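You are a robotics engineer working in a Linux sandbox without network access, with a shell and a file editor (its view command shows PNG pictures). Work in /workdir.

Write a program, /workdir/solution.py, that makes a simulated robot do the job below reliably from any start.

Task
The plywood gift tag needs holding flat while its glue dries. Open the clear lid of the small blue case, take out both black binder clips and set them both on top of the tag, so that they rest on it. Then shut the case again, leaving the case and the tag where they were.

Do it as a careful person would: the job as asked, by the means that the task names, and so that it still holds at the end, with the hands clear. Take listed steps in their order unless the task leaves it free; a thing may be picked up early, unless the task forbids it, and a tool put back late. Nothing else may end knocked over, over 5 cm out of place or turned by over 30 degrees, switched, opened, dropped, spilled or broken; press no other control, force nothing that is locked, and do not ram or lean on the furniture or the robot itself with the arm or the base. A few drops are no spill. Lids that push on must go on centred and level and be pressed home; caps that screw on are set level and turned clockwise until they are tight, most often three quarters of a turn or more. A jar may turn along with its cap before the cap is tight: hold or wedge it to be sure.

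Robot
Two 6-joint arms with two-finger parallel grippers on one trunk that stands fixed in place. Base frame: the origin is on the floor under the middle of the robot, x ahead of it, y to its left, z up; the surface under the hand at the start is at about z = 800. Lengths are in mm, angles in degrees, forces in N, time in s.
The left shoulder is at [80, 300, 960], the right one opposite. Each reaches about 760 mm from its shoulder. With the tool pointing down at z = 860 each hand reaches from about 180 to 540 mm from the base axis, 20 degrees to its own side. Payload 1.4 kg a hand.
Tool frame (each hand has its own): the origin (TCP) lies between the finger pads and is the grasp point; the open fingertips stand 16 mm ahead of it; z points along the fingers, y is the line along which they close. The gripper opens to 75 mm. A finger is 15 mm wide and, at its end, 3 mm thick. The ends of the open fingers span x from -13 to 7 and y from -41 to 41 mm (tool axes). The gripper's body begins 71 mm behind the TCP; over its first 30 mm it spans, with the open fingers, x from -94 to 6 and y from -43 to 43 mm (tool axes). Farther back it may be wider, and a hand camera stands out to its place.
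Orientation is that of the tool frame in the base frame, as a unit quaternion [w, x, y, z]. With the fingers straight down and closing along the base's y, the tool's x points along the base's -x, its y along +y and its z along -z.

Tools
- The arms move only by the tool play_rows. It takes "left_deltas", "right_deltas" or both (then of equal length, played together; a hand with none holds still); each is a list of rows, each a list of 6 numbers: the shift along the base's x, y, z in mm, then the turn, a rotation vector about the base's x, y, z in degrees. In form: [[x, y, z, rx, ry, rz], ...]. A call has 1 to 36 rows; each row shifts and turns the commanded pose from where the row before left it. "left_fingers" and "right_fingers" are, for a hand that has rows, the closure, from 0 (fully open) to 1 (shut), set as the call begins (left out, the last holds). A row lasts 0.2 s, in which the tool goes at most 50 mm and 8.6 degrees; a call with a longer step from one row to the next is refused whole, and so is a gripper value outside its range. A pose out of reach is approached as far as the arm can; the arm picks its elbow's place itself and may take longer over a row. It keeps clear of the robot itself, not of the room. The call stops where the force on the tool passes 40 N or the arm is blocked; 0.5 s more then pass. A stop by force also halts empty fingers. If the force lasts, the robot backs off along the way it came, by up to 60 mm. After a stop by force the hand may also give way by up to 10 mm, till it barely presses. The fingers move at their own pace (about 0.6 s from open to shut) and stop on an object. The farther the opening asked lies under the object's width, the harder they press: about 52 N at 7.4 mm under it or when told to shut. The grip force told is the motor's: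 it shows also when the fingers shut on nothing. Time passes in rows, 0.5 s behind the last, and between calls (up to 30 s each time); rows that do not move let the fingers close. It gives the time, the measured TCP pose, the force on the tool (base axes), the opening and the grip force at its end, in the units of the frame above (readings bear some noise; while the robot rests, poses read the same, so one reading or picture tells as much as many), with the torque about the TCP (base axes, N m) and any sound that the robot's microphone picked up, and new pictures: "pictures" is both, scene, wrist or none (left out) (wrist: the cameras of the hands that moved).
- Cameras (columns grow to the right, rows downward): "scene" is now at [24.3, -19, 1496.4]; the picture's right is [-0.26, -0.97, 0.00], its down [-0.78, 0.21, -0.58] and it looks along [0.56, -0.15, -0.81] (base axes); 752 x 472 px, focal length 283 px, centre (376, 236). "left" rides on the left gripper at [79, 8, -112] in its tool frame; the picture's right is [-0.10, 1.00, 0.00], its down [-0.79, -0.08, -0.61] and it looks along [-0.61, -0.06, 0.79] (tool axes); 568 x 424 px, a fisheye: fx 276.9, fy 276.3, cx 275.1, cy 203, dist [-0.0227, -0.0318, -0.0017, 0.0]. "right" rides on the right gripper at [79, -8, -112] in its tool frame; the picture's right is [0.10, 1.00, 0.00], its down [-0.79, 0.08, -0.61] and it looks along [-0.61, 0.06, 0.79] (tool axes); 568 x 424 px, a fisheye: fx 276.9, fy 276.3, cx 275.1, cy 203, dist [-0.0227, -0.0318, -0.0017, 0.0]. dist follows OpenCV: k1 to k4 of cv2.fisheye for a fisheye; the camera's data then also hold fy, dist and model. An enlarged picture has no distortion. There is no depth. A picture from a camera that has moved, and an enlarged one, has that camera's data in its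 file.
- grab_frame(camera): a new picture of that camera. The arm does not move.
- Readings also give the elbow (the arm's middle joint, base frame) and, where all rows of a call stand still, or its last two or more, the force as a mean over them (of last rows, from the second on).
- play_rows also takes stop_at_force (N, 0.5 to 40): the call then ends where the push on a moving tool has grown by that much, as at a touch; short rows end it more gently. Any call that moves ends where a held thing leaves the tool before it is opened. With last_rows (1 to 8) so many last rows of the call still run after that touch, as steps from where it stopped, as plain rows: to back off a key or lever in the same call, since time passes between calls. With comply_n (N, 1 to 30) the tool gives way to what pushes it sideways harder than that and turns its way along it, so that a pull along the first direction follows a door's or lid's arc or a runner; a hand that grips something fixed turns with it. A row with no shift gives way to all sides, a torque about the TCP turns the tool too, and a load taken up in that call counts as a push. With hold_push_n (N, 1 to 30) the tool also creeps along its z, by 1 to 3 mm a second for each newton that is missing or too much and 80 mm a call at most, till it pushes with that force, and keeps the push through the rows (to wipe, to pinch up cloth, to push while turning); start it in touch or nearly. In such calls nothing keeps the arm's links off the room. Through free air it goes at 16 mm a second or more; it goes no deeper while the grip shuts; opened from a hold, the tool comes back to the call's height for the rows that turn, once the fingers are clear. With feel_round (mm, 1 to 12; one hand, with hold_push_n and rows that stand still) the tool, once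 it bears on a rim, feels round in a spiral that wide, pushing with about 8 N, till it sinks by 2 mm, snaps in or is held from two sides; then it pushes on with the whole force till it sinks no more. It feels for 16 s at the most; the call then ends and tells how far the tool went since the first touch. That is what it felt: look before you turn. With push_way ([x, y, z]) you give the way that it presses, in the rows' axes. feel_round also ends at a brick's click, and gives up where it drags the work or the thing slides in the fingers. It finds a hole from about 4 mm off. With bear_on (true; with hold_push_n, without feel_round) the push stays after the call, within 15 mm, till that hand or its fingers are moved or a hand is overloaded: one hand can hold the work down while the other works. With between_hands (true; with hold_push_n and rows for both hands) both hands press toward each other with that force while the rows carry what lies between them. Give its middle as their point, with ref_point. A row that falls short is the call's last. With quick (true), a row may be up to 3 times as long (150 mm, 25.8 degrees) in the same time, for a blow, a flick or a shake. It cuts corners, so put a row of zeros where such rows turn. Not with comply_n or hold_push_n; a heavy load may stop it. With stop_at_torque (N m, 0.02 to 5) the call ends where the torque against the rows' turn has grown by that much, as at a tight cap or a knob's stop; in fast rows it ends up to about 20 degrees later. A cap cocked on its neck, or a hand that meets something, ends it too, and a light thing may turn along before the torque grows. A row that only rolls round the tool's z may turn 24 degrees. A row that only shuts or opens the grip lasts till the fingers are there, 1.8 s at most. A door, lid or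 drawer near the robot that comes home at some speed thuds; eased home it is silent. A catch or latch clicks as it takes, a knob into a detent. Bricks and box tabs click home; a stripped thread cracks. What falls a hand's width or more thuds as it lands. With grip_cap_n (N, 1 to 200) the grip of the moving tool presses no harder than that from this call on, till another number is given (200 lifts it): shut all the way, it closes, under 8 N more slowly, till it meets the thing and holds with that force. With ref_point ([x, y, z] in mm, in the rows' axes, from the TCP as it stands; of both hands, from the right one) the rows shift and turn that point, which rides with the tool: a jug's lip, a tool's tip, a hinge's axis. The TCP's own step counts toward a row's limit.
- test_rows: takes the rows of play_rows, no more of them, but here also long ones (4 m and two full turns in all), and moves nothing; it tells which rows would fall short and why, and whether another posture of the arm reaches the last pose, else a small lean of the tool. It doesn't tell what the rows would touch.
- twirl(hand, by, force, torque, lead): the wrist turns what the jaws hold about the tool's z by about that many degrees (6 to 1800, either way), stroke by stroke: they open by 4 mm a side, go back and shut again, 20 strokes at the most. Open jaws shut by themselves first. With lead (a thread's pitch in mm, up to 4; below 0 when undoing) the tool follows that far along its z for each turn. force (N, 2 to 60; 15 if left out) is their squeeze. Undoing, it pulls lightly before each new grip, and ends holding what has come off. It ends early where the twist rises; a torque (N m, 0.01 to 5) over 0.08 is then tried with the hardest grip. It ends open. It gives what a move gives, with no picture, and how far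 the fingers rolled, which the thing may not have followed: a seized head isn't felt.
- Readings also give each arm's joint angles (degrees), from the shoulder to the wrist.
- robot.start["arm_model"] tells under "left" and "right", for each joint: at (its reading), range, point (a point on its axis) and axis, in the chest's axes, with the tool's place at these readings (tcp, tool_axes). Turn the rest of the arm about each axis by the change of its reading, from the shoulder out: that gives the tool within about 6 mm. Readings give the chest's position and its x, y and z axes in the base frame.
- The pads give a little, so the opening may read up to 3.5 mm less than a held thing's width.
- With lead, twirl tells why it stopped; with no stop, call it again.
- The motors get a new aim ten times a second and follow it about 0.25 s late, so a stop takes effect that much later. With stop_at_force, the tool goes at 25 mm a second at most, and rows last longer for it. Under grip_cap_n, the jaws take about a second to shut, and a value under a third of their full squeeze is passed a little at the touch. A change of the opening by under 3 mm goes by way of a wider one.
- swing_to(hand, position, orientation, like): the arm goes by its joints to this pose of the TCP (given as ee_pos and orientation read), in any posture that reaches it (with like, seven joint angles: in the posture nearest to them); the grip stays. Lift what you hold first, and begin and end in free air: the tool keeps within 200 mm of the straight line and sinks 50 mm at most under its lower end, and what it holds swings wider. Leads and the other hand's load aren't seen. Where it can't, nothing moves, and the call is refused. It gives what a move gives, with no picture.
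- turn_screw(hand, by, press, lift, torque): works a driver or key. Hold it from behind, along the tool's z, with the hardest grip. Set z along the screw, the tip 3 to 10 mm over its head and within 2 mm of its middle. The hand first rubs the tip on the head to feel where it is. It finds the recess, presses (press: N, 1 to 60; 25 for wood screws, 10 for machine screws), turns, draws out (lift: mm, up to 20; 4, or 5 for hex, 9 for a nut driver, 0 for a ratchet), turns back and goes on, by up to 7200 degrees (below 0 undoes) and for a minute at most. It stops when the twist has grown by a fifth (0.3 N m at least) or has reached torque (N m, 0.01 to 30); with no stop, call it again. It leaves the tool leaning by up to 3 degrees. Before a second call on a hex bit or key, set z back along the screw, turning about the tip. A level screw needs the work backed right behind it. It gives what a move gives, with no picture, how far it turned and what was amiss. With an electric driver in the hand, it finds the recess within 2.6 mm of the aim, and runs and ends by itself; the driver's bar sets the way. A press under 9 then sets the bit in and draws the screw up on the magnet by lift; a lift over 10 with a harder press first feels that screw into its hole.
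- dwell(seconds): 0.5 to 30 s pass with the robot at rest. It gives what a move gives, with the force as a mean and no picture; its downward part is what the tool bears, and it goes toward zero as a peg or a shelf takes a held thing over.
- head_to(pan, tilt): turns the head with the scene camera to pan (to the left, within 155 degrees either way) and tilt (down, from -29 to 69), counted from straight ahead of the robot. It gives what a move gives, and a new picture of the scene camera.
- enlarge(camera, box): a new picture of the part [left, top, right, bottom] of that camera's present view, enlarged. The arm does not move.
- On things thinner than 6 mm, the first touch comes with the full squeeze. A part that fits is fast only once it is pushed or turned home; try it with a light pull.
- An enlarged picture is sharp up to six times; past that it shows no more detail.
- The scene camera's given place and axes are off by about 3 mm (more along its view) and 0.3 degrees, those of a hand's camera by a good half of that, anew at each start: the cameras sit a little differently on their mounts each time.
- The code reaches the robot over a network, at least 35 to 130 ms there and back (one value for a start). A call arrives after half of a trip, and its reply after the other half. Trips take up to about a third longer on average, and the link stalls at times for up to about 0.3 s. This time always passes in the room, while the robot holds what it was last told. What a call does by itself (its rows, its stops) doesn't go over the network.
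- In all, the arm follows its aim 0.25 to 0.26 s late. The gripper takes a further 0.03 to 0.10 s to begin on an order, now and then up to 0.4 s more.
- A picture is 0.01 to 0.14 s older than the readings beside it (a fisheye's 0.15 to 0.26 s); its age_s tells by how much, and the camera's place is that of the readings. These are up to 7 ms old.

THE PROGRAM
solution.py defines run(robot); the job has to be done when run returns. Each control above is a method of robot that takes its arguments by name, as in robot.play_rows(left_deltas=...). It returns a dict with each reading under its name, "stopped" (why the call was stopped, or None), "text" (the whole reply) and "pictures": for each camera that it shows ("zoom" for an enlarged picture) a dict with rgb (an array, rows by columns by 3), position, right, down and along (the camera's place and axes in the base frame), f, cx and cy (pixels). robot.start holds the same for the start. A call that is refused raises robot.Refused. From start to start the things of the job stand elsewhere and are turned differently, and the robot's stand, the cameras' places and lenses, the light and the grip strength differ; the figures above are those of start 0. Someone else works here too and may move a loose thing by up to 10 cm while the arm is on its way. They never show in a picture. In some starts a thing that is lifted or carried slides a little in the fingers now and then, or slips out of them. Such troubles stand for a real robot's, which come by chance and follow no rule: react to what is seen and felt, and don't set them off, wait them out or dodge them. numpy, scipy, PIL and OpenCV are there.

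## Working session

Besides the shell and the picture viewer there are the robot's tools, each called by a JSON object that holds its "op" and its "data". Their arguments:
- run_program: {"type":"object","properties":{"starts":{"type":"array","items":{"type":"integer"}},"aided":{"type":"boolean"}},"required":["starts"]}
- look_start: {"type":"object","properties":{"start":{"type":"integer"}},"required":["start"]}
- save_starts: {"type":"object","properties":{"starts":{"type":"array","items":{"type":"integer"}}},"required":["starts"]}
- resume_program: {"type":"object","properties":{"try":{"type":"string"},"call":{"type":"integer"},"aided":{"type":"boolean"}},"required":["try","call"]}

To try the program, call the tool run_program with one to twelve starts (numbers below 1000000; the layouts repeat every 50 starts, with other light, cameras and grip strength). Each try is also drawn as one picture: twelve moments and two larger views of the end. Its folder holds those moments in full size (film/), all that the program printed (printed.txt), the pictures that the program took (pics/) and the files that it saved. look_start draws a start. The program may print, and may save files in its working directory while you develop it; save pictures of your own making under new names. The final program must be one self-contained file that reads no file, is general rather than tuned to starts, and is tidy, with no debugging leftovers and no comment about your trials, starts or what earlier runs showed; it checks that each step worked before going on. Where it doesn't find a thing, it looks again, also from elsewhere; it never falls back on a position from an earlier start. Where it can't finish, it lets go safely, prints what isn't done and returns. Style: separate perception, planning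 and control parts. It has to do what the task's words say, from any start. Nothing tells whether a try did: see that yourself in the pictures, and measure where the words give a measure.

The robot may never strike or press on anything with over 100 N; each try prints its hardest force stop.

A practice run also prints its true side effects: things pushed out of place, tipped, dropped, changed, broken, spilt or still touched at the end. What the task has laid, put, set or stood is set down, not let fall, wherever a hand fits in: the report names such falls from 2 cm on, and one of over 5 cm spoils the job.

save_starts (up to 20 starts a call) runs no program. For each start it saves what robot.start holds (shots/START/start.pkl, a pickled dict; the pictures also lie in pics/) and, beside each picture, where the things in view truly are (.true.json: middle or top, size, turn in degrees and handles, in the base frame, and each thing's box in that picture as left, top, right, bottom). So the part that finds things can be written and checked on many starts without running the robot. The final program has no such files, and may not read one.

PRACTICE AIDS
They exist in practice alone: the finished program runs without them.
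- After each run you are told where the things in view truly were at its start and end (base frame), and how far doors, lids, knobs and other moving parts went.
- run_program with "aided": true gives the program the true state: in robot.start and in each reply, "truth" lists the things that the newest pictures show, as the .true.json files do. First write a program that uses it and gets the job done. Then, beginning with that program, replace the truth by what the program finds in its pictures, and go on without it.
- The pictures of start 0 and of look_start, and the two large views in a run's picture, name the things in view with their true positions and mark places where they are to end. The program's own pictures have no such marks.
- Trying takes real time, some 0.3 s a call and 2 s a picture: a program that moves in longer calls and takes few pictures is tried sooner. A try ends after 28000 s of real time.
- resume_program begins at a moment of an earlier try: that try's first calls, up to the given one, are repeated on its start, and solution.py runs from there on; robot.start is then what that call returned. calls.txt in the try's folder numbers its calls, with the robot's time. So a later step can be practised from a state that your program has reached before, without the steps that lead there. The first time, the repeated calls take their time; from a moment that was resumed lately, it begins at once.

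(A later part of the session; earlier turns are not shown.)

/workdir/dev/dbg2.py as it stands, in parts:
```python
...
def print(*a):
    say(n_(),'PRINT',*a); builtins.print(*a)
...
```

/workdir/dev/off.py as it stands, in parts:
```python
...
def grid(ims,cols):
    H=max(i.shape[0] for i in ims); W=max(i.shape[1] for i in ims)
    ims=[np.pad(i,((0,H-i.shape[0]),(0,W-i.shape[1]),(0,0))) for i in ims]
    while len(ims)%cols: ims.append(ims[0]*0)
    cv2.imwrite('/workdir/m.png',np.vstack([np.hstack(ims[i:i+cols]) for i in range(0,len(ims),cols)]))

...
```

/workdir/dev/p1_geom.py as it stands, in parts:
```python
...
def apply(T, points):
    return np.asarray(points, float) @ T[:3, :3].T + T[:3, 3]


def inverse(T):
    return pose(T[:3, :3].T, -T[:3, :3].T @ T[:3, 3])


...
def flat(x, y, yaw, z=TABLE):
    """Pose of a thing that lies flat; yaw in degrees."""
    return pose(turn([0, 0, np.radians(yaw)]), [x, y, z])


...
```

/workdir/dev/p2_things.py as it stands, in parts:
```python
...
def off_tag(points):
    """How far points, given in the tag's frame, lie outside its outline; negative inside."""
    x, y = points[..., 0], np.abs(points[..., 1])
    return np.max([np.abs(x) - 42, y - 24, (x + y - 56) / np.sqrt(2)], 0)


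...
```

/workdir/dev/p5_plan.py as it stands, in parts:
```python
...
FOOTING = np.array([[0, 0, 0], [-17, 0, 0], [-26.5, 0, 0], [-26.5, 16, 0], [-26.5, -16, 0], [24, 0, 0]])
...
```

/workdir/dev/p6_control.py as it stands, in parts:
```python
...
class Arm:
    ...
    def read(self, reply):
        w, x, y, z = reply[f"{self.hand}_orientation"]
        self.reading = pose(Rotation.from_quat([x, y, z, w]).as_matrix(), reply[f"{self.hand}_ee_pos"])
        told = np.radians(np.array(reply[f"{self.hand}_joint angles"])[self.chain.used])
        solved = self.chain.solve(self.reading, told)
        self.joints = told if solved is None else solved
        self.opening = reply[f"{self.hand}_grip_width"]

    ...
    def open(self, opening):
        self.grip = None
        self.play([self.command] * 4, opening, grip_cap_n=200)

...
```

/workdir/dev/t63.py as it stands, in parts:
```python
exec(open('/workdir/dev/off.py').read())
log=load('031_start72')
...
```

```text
truly, at the end (base frame, mm): clip case lid middle [490.0, 103.0, 831.0], turned to -0.0 degrees (shut 0.0, open 120.0); binder clip middle [502.0, -221.0, 811.0], turned -39.0 degrees; plywood gift tag middle [478.0, -209.0, 801.0], turned -38.0 degrees; binder clip middle [467.0, -189.0, 811.0], turned -37.0 degrees; grey ink pad lid middle [629.0, -472.0, 820.0], turned 2.0 degrees; grey ink pad middle [629.0, -472.0, 814.0], turned 2.0 degrees; clip case middle [491.0, 103.0, 815.0], turned -90.0 degrees; stamps drawer middle [548.0, 365.0, 618.0], slid to 0.0 (shut 0.0, open 340.0); embosser crank middle [707.0, 325.0, 870.0], turned to 0.0 degrees (shut 0.0, open 360.0); masking tape strip middle [742.0, -324.0, 813.0], turned -90.0 degrees; background stamp middle [770.0, -463.0, 817.0], turned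 -89.0 degrees; inks drawer middle [548.0, 365.0, 514.0], slid to 0.0 (shut 0.0, open 340.0); card panel middle [767.0, -216.0, 810.0], its own corners [[696.0, -163.0, 810.0], [698.0, -272.0, 810.0], [839.0, -269.0, 810.0], [837.0, -160.0, 810.0]], 100% lying open
truly, parts that move: clip case lid turns from 0 (shut) to 120 (open) degrees: -0 at the start, -0 to 106.2 on the way, -0 at the end; embosser crank turns from 0 (shut) to 360 (open) degrees: 0 at the start, 0 to 0 on the way, 0 at the end; stamps drawer slides from 0 (shut) to 340 (open) mm: 0 at the start, 0 to 0 on the way, 0 at the end; inks drawer slides from 0 (shut) to 340 (open) mm: 0 at the start, 0 to 0 on the way, 0 at the end; embossing folder leaf turns from 0 (shut) to 112 (open) degrees: -0 at the start, -0 to -0 on the way, -0 at the end; embosser platform slides from 0 (shut) to 252 (open) mm: 0 at the start, 0 to 0 on the way, 0 at the end; stamping press lid turns from 0 (shut) to 181 (open) degrees: 181 at the start, 181 to 181 on the way, 181 at the end
Looking again, as the clip is not where it was
Done: both clips rest on the tag and the case is shut.

start 46: the program ran to its end; ended at 186 s after 80 calls; force stops 0; side effects: none; picture: runs/034_start46/film.png
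truly, at the start (base frame, mm): clip case lid middle [534.0, 100.0, 831.0], turned to -0.0 degrees (shut 0.0, open 120.0); binder clip middle [535.0, 125.0, 811.0], turned -85.0 degrees; plywood gift tag middle [468.0, -69.0, 801.0], turned -142.0 degrees; binder clip middle [535.0, 75.0, 811.0], turned -85.0 degrees; clip case middle [535.0, 100.0, 815.0], turned -90.0 degrees; grey ink pad lid middle [679.0, -472.0, 820.0], turned 2.0 degrees; grey ink pad middle [679.0, -472.0, 814.0], turned 2.0 degrees; stamps drawer middle [598.0, 365.0, 618.0], slid to 0.0 (shut 0.0, open 340.0); embosser crank middle [757.0, 325.0, 870.0], turned to 0.0 degrees (shut 0.0, open 360.0); masking tape strip middle [792.0, -324.0, 813.0], turned -90.0 degrees; inks drawer middle [598.0, 365.0, 514.0], slid to 0.0 (shut 0.0, open 340.0); card panel middle [817.0, -216.0, 810.0], its own corners [[746.0, -163.0, 810.0], [748.0, -272.0, 810.0], [889.0, -269.0, 810.0], [887.0, -160.0, 810.0]], 100% lying open
truly, at the end (base frame, mm): clip case lid middle [537.0, 98.0, 831.0], turned to -0.0 degrees (shut 0.0, open 120.0); binder clip middle [449.0, -90.0, 811.0], turned -143.0 degrees; plywood gift tag middle [468.0, -69.0, 801.0], turned -142.0 degrees; binder clip middle [486.0, -59.0, 811.0], turned -142.0 degrees; clip case middle [538.0, 98.0, 815.0], turned -89.0 degrees; grey ink pad lid middle [679.0, -472.0, 820.0], turned 2.0 degrees; grey ink pad middle [679.0, -472.0, 814.0], turned 2.0 degrees; stamps drawer middle [598.0, 365.0, 618.0], slid to 0.0 (shut 0.0, open 340.0); embosser crank middle [757.0, 325.0, 870.0], turned to 0.0 degrees (shut 0.0, open 360.0); inks drawer middle [598.0, 365.0, 514.0], slid to 0.0 (shut 0.0, open 340.0); masking tape strip middle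 [792.0, -324.0, 813.0], turned -90.0 degrees
truly, parts that move: clip case lid turns from 0 (shut) to 120 (open) degrees: -0 at the start, -0 to 106.3 on the way, -0 at the end; stamps drawer slides from 0 (shut) to 340 (open) mm: 0 at the start, 0 to 0 on the way, 0 at the end; embosser crank turns from 0 (shut) to 360 (open) degrees: 0 at the start, 0 to 0 on the way, 0 at the end; inks drawer slides from 0 (shut) to 340 (open) mm: 0 at the start, 0 to 0 on the way, 0 at the end; embossing folder leaf turns from 0 (shut) to 112 (open) degrees: -0 at the start, -0 to -0 on the way, -0 at the end; embosser platform slides from 0 (shut) to 252 (open) mm: 0 at the start, 0 to 0 on the way, 0 at the end
Done: both clips rest on the tag and the case is shut.
```

```bash
cd /workdir/dev; cat > t64.py <<'E'
exec(open('/workdir/dev/off.py').read())
# start: case0, tag0, case1, tag1, clips (true figures from the run's report)
D={35:((535,100),(548,-132),(540,104),(548,-132,-158),[(530,-129,-39),(575,-125,-47)]),
36:((485,50),(405,-201),(489,51),(405,-201,-131),[(394,-217,-90),(423,-188,-132)]),
37:((535,100),(539,-41),(540,104),(538,-39,126),[(532,-24,-93),(561,-54,-54)]),
38:((435,100),(367,-30),(440,99),(367,-30,133),[(358,-15,-86),(385,-43,-46)]),
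39:((485,50),(543,-151),(491,48),(543,-151,-69),[(558,-173,-70),(541,-128,-68)]),
40:((435,50),(440,-247),(439,50),(440,-247,-154),[(425,-258,-113),(462,-245,-157)]),
41:((485,50),(499,-100),(488,52),(499,-100,-102),[(495,-123,-79),(510,-79,-102)]),
42:((485,50),(487,-113),(488,52),(487,-113,-114),[(481,-139,-113),(502,-96,-114)]),
43:((435,50),(422,-156),(440,54),(356,-165,-16),[(386,-162,-86),(337,-154,-14)]),
44:((485,100),(413,-169),(491,103),(413,-169,-146),[(397,-182,-112),(429,-153,34)]),
45:((485,100),(478,-209),(491,103),(478,-209,-38),[(502,-221,-39),(467,-189,-37)]),
46:((535,100),(468,-69),(538,98),(468,-69,-142),[(449,-90,-143),(486,-59,-142)])}
for s,(c0,t0,c1,t1,cl) in D.items():
    tag=flat(t1[0],t1[1],t1[2]+180); m='%d case %.1f tag %.1f'%(s,np.linalg.norm(np.subtract(c0,c1)),np.linalg.norm(np.subtract(t0,t1[:2])))
    for x,y,a in cl:
        o=off_tag(apply(inverse(tag),apply(flat(x,y,a+90),FOOTING))); m+=' | mid %.0f body %.0f corner %.0f tip %.0f'%(o[0],o[1],o[3:5].max(),o[5])
    print(m)
ims=[]
for s in D:
    f=sorted(glob.glob('/workdir/runs/034_start%d/pics/*zoom*.png'%s))[-1]
    im=cv2.imread(f); k=420/im.shape[1]; im=cv2.resize(im,None,fx=k,fy=k,interpolation=cv2.INTER_AREA); cv2.putText(im,str(s),(5,22),0,0.8,(255,255,255),2); ims.append(im)
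grid(ims,3)
E
python3 t64.py; ls ../runs/034_start43/pics | grep png | tr '\n' ' '
```

```text
35 case 6.4 tag 0.0 | mid -14 body -12 corner 4 tip -3 | mid -14 body -14 corner 4 tip 8
36 case 4.1 tag 0.0 | mid -22 body -12 corner 7 tip -4 | mid -19 body -12 corner 2 tip 5
37 case 6.4 tag 2.2 | mid -20 body -15 corner 3 tip -1 | mid -14 body -16 corner 2 tip 10
38 case 5.1 tag 0.0 | mid -20 body -14 corner 4 tip -2 | mid -20 body -11 corner 3 tip 4
39 case 6.3 tag 0.0 | mid -16 body -13 corner -1 tip 6 | mid -18 body -13 corner 2 tip 6
40 case 4.0 tag 0.0 | mid -21 body -13 corner 6 tip -3 | mid -16 body -15 corner -0 tip 8
41 case 3.6 tag 0.0 | mid -19 body -9 corner 6 tip -1 | mid -18 body -13 corner 2 tip 6
42 case 3.6 tag 0.0 | mid -16 body -12 corner 1 tip 5 | mid -17 body -14 corner 1 tip 7
43 case 6.4 tag 66.6 | mid -13 body -19 corner -7 tip 9 | mid -19 body -12 corner 1 tip 5
44 case 6.7 tag 0.0 | mid -21 body -12 corner 7 tip -2 | mid -20 body -11 corner 3 tip 4
45 case 6.7 tag 0.0 | mid -16 body -12 corner -0 tip 5 | mid -15 body -16 corner -1 tip 9
46 case 3.6 tag 0.0 | mid -14 body -12 corner 1 tip 5 | mid -21 body -10 corner 3 tip 3
000_left.png 000_right.png 000_scene.png 001_zoom.png 003_zoom.png 006_scene.png 007_zoom.png 008_zoom.png 009_zoom.png 010_zoom.png 011_zoom.png 012_zoom.png 013_zoom.png 016_left.png 019_left.png 028_zoom.png 029_zoom.png 032_right.png 041_zoom.png 044_zoom.png 045_right.png 047_zoom.png 048_right.png 056_zoom.png 057_zoom.png 060_right.png 069_zoom.png 073_zoom.png 074_right.png 082_zoom.png 085_left.png 088_left.png 098_zoom.png 100_left.png 103_left.png 113_zoom.png 
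```

View /workdir/m.png

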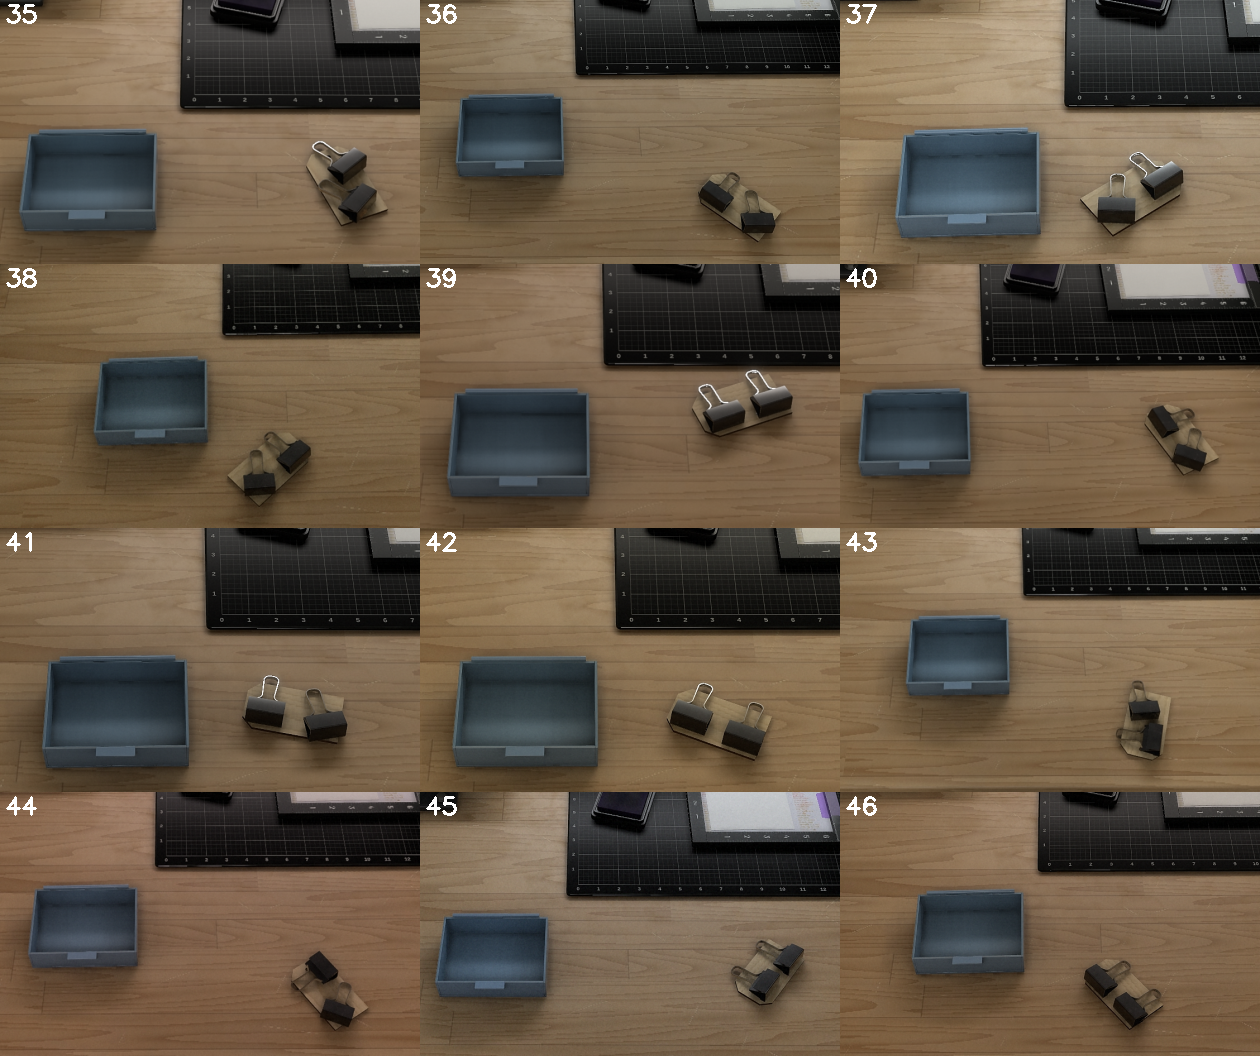

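View /workdir/runs/034_start43/film.png

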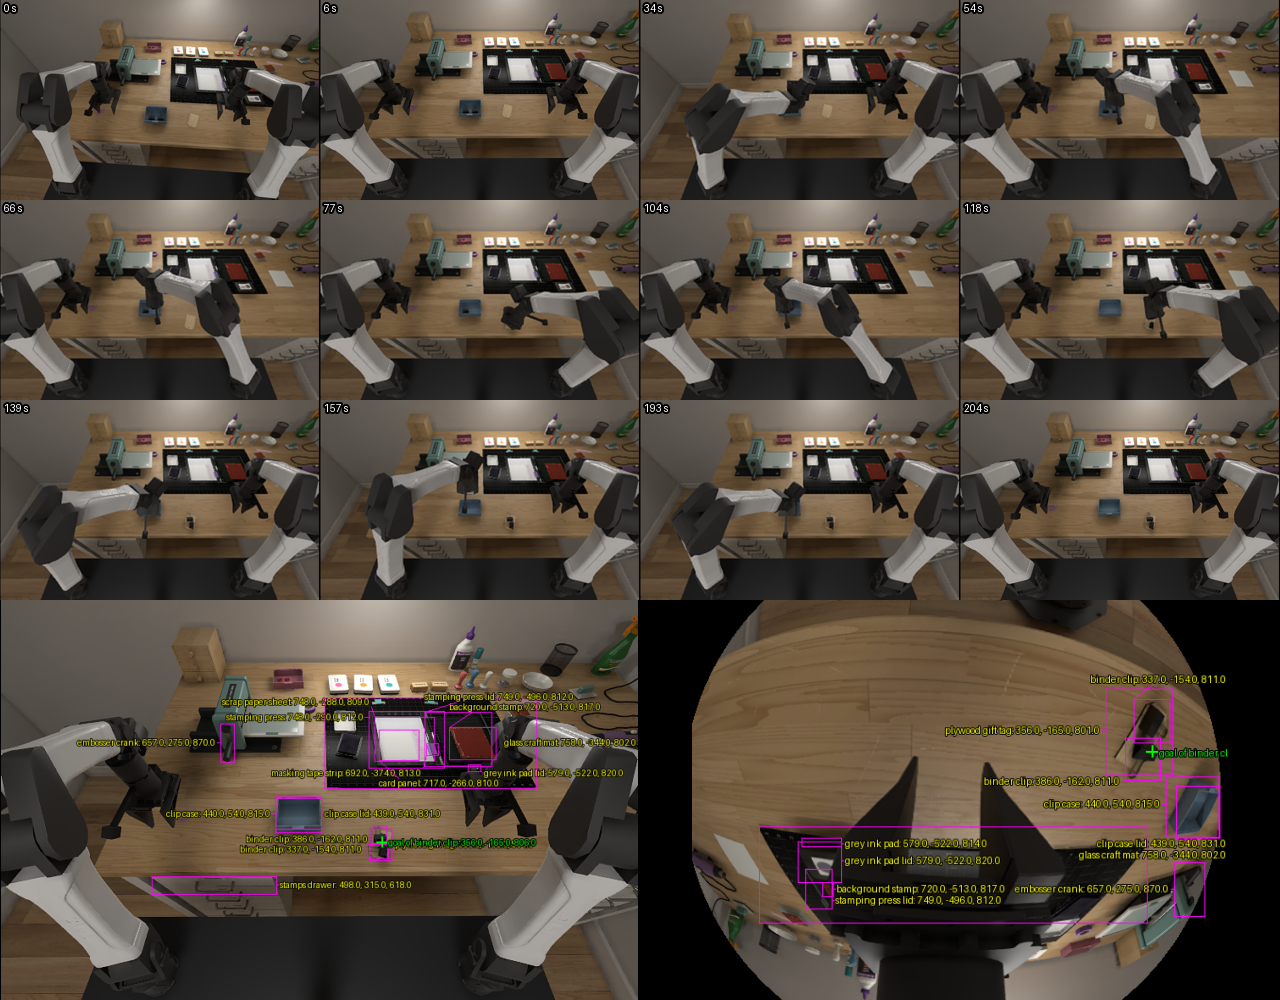

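```bash
cd /workdir/dev; ls ../runs/034_start45/pics | grep png | tr '\n' ' '; echo; sed -n 20,30p ../runs/034_start43/calls.txt | tr '\n' ';'; cat > t65.py <<'E'
exec(open('/workdir/dev/off.py').read())
ims=[]
for a in sys.argv[1:]:
    s,n=a.split(':'); im=cv2.imread(glob.glob('/workdir/runs/034_start%s/pics/%s*.png'%(s,n))[0]); k=420/im.shape[1]
    im=cv2.resize(im,None,fx=k,fy=k,interpolation=cv2.INTER_AREA); cv2.putText(im,a,(5,22),0,0.7,(255,255,255),2); ims.append(im)
grid(ims,3)
E
python3 t65.py 43:028 43:032 43:045 $(cd ../runs/034_start45/pics; ls *.png | awk -F_ '$1>40 && $1<85{print "45:"$1}' | head -9)
```

```text
000_left.png 000_right.png 000_scene.png 001_zoom.png 003_zoom.png 006_scene.png 007_zoom.png 008_zoom.png 009_zoom.png 010_zoom.png 011_zoom.png 012_zoom.png 013_zoom.png 017_left.png 020_left.png 029_zoom.png 030_zoom.png 033_left.png 038_zoom.png 041_zoom.png 042_left.png 049_zoom.png 050_zoom.png 053_right.png 058_zoom.png 059_zoom.png 062_right.png 069_zoom.png 071_zoom.png 073_right.png 085_zoom.png 086_zoom.png 089_left.png 094_zoom.png 096_zoom.png 097_left.png 105_zoom.png 106_zoom.png 108_right.png 114_zoom.png 116_zoom.png 118_right.png 123_zoom.png 126_left.png 128_left.png 139_zoom.png 141_left.png 143_left.png 155_zoom.png 
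20 36.8 s play_rows;21 38.6 s play_rows;22 45.4 s play_rows;23 45.5 s enlarge;24 46.4 s enlarge;25 54.2 s play_rows;26 54.2 s grab_frame;27 57.3 s play_rows;28 58.5 s play_rows;29 59.7 s play_rows;30 60.9 s play_rows;
```

View /workdir/m.png

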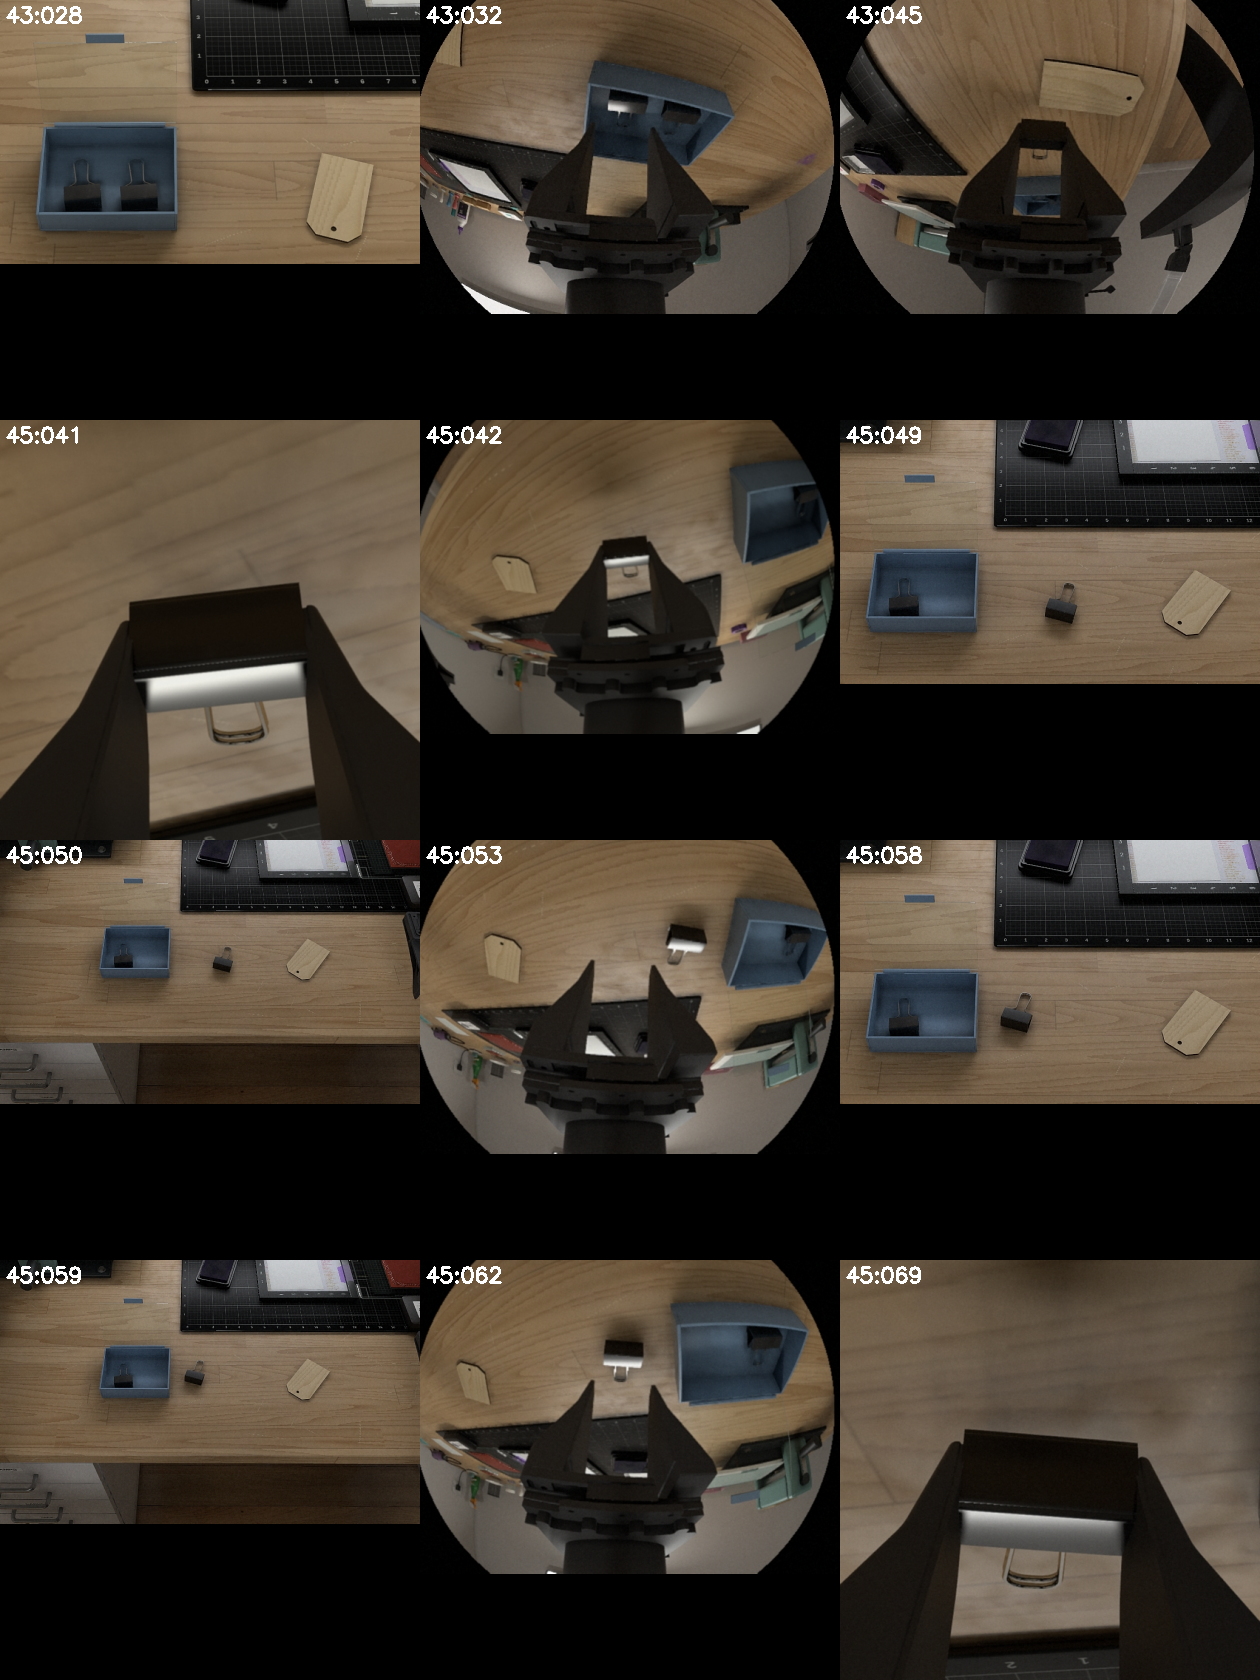

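{"op": "run_program", "data": {"starts": [47,48,49]}}

```text
start 47: the program ran to its end; ended at 183 s after 81 calls; force stops 0; side effects: none; picture: runs/035_start47/film.png
truly, at the start (base frame, mm): clip case lid middle [434.0, 100.0, 831.0], turned to -0.0 degrees (shut 0.0, open 120.0); binder clip middle [435.0, 125.0, 811.0], turned -85.0 degrees; plywood gift tag middle [418.0, -47.0, 801.0], turned -163.0 degrees; binder clip middle [435.0, 75.0, 811.0], turned -85.0 degrees; clip case middle [435.0, 100.0, 815.0], turned -90.0 degrees; grey ink pad lid middle [579.0, -472.0, 820.0], turned 2.0 degrees; embosser crank middle [657.0, 325.0, 870.0], turned to 0.0 degrees (shut 0.0, open 360.0); grey ink pad middle [579.0, -472.0, 814.0], turned 2.0 degrees; stamps drawer middle [498.0, 365.0, 618.0], slid to 0.0 (shut 0.0, open 340.0); masking tape strip middle [692.0, -324.0, 813.0], turned -90.0 degrees; card panel middle [717.0, -216.0, 810.0], its own corners [[646.0, -163.0, 810.0], [648.0, -272.0, 810.0], [789.0, -269.0, 810.0], [787.0, -160.0, 810.0]], 100% lying open; scrap paper sheet middle [748.0, -238.0, 809.0], its own corners [[639.0, -156.0, 809.0], [640.0, -321.0, 809.0], [857.0, -320.0, 809.0], [856.0, -154.0, 809.0]], 100% lying open; stamping press middle [748.0, -240.0, 812.0], turned -90.0 degrees; background stamp middle [720.0, -463.0, 817.0], turned -89.0 degrees; glass craft mat middle [758.0, -294.0, 802.0], turned -90.0 degrees; inks drawer middle [498.0, 365.0, 514.0], slid to 0.0 (shut 0.0, open 340.0)
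truly, at the end (base frame, mm): clip case lid middle [436.0, 104.0, 831.0], turned to -0.0 degrees (shut 0.0, open 120.0); binder clip middle [394.0, -57.0, 811.0], turned -163.0 degrees; plywood gift tag middle [418.0, -47.0, 801.0], turned -163.0 degrees; binder clip middle [441.0, -47.0, 811.0], turned -162.0 degrees; grey ink pad lid middle [579.0, -472.0, 820.0], turned 2.0 degrees; grey ink pad middle [579.0, -472.0, 814.0], turned 2.0 degrees; clip case middle [437.0, 104.0, 815.0], turned -89.0 degrees; embosser crank middle [657.0, 325.0, 870.0], turned to 0.0 degrees (shut 0.0, open 360.0); stamps drawer middle [498.0, 365.0, 618.0], slid to 0.0 (shut 0.0, open 340.0); masking tape strip middle [692.0, -324.0, 813.0], turned -90.0 degrees; background stamp middle [720.0, -463.0, 817.0], turned -89.0 degrees; stamping press lid middle [749.0, -446.0, 812.0], turned to 181.0 degrees (shut 0.0, open 181.0); card panel middle [717.0, -216.0, 810.0], its own corners [[646.0, -163.0, 810.0], [648.0, -272.0, 810.0], [789.0, -269.0, 810.0], [787.0, -160.0, 810.0]], 100% lying open; foam pad middle [749.0, -455.0, 807.0], its own corners [[636.0, -377.0, 807.0], [644.0, -543.0, 806.0], [862.0, -532.0, 807.0], [854.0, -367.0, 807.0]], 100% lying open; inks drawer middle [498.0, 365.0, 514.0], slid to 0.0 (shut 0.0, open 340.0); glass craft mat middle [758.0, -294.0, 802.0], turned -90.0 degrees
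truly, parts that move: clip case lid turns from 0 (shut) to 120 (open) degrees: -0 at the start, -0 to 104.8 on the way, -0 at the end; embosser crank turns from 0 (shut) to 360 (open) degrees: 0 at the start, 0 to 0 on the way, 0 at the end; stamps drawer slides from 0 (shut) to 340 (open) mm: 0 at the start, 0 to 0 on the way, 0 at the end; inks drawer slides from 0 (shut) to 340 (open) mm: 0 at the start, 0 to 0 on the way, 0 at the end; stamping press lid turns from 0 (shut) to 181 (open) degrees: 181 at the start, 181 to 181 on the way, 181 at the end; embossing folder leaf turns from 0 (shut) to 112 (open) degrees: -0 at the start, -0 to -0 on the way, -0 at the end; embosser platform slides from 0 (shut) to 252 (open) mm: 0 at the start, 0 to 0 on the way, 0 at the end
Done: both clips rest on the tag and the case is shut.

start 48: the program ran to its end; ended at 248 s after 110 calls; force stops 0; side effects: none; picture: runs/035_start48/film.png
truly, at the start (base frame, mm): clip case lid middle [484.0, 100.0, 831.0], turned to -0.0 degrees (shut 0.0, open 120.0); binder clip middle [485.0, 125.0, 811.0], turned -85.0 degrees; plywood gift tag middle [443.0, -123.0, 801.0], turned -45.0 degrees; binder clip middle [485.0, 75.0, 811.0], turned -85.0 degrees; clip case middle [485.0, 100.0, 815.0], turned -90.0 degrees; grey ink pad lid middle [629.0, -472.0, 820.0], turned 2.0 degrees; grey ink pad middle [629.0, -472.0, 814.0], turned 2.0 degrees; embosser crank middle [707.0, 325.0, 870.0], turned to 0.0 degrees (shut 0.0, open 360.0); stamps drawer middle [548.0, 365.0, 618.0], slid to 0.0 (shut 0.0, open 340.0); masking tape strip middle [742.0, -324.0, 813.0], turned -90.0 degrees; card panel middle [767.0, -216.0, 810.0], its own corners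 [[696.0, -163.0, 810.0], [698.0, -272.0, 810.0], [839.0, -269.0, 810.0], [837.0, -160.0, 810.0]], 100% lying open; background stamp middle [770.0, -463.0, 817.0], turned -89.0 degrees; scrap paper sheet middle [798.0, -238.0, 809.0], its own corners [[689.0, -156.0, 809.0], [690.0, -321.0, 809.0], [907.0, -320.0, 809.0], [906.0, -154.0, 809.0]], 100% lying open; stamping press middle [798.0, -240.0, 812.0], turned -90.0 degrees; inks drawer middle [548.0, 365.0, 514.0], slid to 0.0 (shut 0.0, open 340.0); glass craft mat middle [808.0, -294.0, 802.0], turned -90.0 degrees
truly, at the end (base frame, mm): clip case lid middle [485.0, 102.0, 831.0], turned to -0.0 degrees (shut 0.0, open 120.0); binder clip middle [458.0, -133.0, 811.0], turned -27.0 degrees; plywood gift tag middle [443.0, -123.0, 801.0], turned -45.0 degrees; binder clip middle [431.0, -101.0, 811.0], turned -43.0 degrees; grey ink pad lid middle [629.0, -472.0, 820.0], turned 2.0 degrees; grey ink pad middle [629.0, -472.0, 814.0], turned 2.0 degrees; clip case middle [487.0, 102.0, 815.0], turned -90.0 degrees; stamps drawer middle [548.0, 365.0, 618.0], slid to 0.0 (shut 0.0, open 340.0); embosser crank middle [707.0, 325.0, 870.0], turned to 0.0 degrees (shut 0.0, open 360.0); masking tape strip middle [742.0, -324.0, 813.0], turned -90.0 degrees; inks drawer middle [548.0, 365.0, 514.0], slid to 0.0 (shut 0.0, open 340.0); background stamp middle [770.0, -463.0, 817.0], turned -89.0 degrees; card panel middle [767.0, -216.0, 810.0], its own corners [[696.0, -163.0, 810.0], [698.0, -272.0, 810.0], [839.0, -269.0, 810.0], [837.0, -160.0, 810.0]], 100% lying open
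truly, parts that move: clip case lid turns from 0 (shut) to 120 (open) degrees: -0 at the start, -0 to 106.3 on the way, -0 at the end; embosser crank turns from 0 (shut) to 360 (open) degrees: 0 at the start, 0 to 0 on the way, 0 at the end; stamps drawer slides from 0 (shut) to 340 (open) mm: 0 at the start, 0 to 0 on the way, 0 at the end; inks drawer slides from 0 (shut) to 340 (open) mm: 0 at the start, 0 to 0 on the way, 0 at the end; embossing folder leaf turns from 0 (shut) to 112 (open) degrees: -0 at the start, -0 to -0 on the way, -0 at the end; embosser platform slides from 0 (shut) to 252 (open) mm: 0 at the start, 0 to 0 on the way, 0 at the end
Done: both clips rest on the tag and the case is shut.

start 49: the program ran to its end; ended at 310 s after 147 calls; force stops 0; side effects: none; picture: runs/035_start49/film.png
truly, at the start (base frame, mm): clip case lid middle [534.0, 150.0, 831.0], turned to -0.0 degrees (shut 0.0, open 120.0); binder clip middle [535.0, 175.0, 811.0], turned -85.0 degrees; plywood gift tag middle [568.0, -168.0, 801.0], turned -132.0 degrees; binder clip middle [535.0, 125.0, 811.0], turned -85.0 degrees; clip case middle [535.0, 150.0, 815.0], turned -90.0 degrees; grey ink pad lid middle [679.0, -422.0, 820.0], turned 2.0 degrees; grey ink pad middle [679.0, -422.0, 814.0], turned 2.0 degrees; stamps drawer middle [598.0, 415.0, 618.0], slid to 0.0 (shut 0.0, open 340.0); embosser crank middle [757.0, 375.0, 870.0], turned to 0.0 degrees (shut 0.0, open 360.0); masking tape strip middle [792.0, -274.0, 813.0], turned -90.0 degrees; inks drawer middle [598.0, 415.0, 514.0], slid to 0.0 (shut 0.0, open 340.0); background stamp middle [820.0, -413.0, 817.0], turned -89.0 degrees; card panel middle [817.0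, -166.0, 810.0], its own corners [[746.0, -113.0, 810.0], [748.0, -222.0, 810.0], [889.0, -219.0, 810.0], [887.0, -110.0, 810.0]], 100% lying open
truly, at the end (base frame, mm): clip case lid middle [540.0, 151.0, 831.0], turned to -0.0 degrees (shut 0.0, open 120.0); binder clip middle [559.0, -183.0, 811.0], turned -91.0 degrees; plywood gift tag middle [569.0, -167.0, 801.0], turned -132.0 degrees; binder clip middle [590.0, -155.0, 811.0], turned -131.0 degrees; clip case middle [542.0, 151.0, 815.0], turned -89.0 degrees; grey ink pad lid middle [679.0, -422.0, 820.0], turned 2.0 degrees; grey ink pad middle [679.0, -422.0, 814.0], turned 2.0 degrees; stamps drawer middle [598.0, 415.0, 618.0], slid to 0.0 (shut 0.0, open 340.0); embosser crank middle [757.0, 375.0, 870.0], turned to 0.0 degrees (shut 0.0, open 360.0); masking tape strip middle [792.0, -274.0, 813.0], turned -90.0 degrees
truly, parts that move: clip case lid turns from 0 (shut) to 120 (open) degrees: -0 at the start, -0 to 104.2 on the way, -0 at the end; stamps drawer slides from 0 (shut) to 340 (open) mm: 0 at the start, 0 to 0 on the way, 0 at the end; embosser crank turns from 0 (shut) to 360 (open) degrees: 0 at the start, 0 to 0 on the way, 0 at the end; inks drawer slides from 0 (shut) to 340 (open) mm: 0 at the start, 0 to 0 on the way, 0 at the end; embossing folder leaf turns from 0 (shut) to 112 (open) degrees: -0 at the start, -0 to -0 on the way, -0 at the end; embosser platform slides from 0 (shut) to 252 (open) mm: 0 at the start, 0 to 0 on the way, 0 at the end; stamping press lid turns from 0 (shut) to 181 (open) degrees: 181 at the start, 181 to 181 on the way, 181 at the end
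Done: both clips rest on the tag and the case is shut.
```

```bash
cd /workdir/dev; python3 - <<'E'
s=open('t64.py').read(); i=s.index('D={'); j=s.index('for s,(c0')
s=s[:i]+'''D={47:((435,100),(418,-47),(437,104),(418,-47,-163),[(394,-57,-163),(441,-47,-162)]),
48:((485,100),(443,-123),(487,102),(443,-123,-45),[(458,-133,-27),(431,-101,-43)]),
49:((535,150),(568,-168),(542,151),(569,-167,-132),[(559,-183,-91),(590,-155,-131)])}
'''+s[j:].replace('034_','035_')
exec(s)
E
md5sum ../solution.py ../runs/035_start49/solution.py ../runs/034_start35/solution.py; cat ../runs/03[345]_start*/printed.txt | sort | uniq -c
```

```text
47 case 4.5 tag 0.0 | mid -16 body -10 corner -0 tip 3 | mid -17 body -14 corner 1 tip 7
48 case 2.8 tag 0.0 | mid -20 body -11 corner 3 tip 2 | mid -17 body -14 corner 2 tip 7
49 case 7.1 tag 1.4 | mid -21 body -12 corner 6 tip -3 | mid -16 body -15 corner 1 tip 8
2bb4df8b1091c96b6f8aea2a77204c90  ../solution.py
2bb4df8b1091c96b6f8aea2a77204c90  ../runs/035_start49/solution.py
2bb4df8b1091c96b6f8aea2a77204c90  ../runs/034_start35/solution.py
     18 Done: both clips rest on the tag and the case is shut.
      1 Looking again, as the clip is not where it was
      1 Looking again, as the right hand was stopped (stopped in row 15 (right hand): the held thing left the tool; the commanded pose is now the measured one)
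```

View /workdir/m.png

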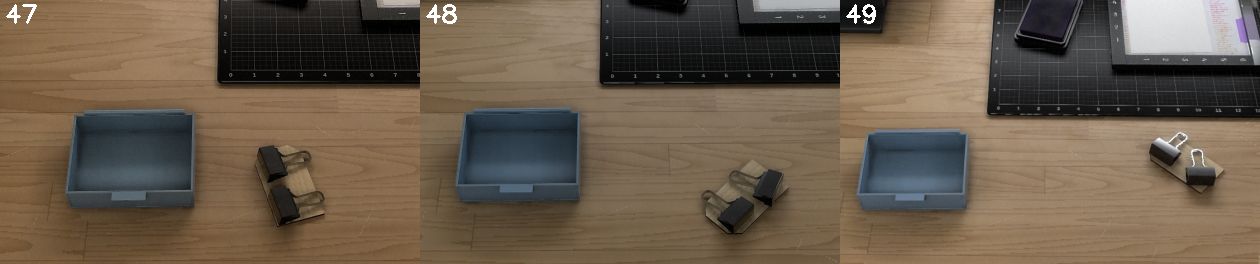

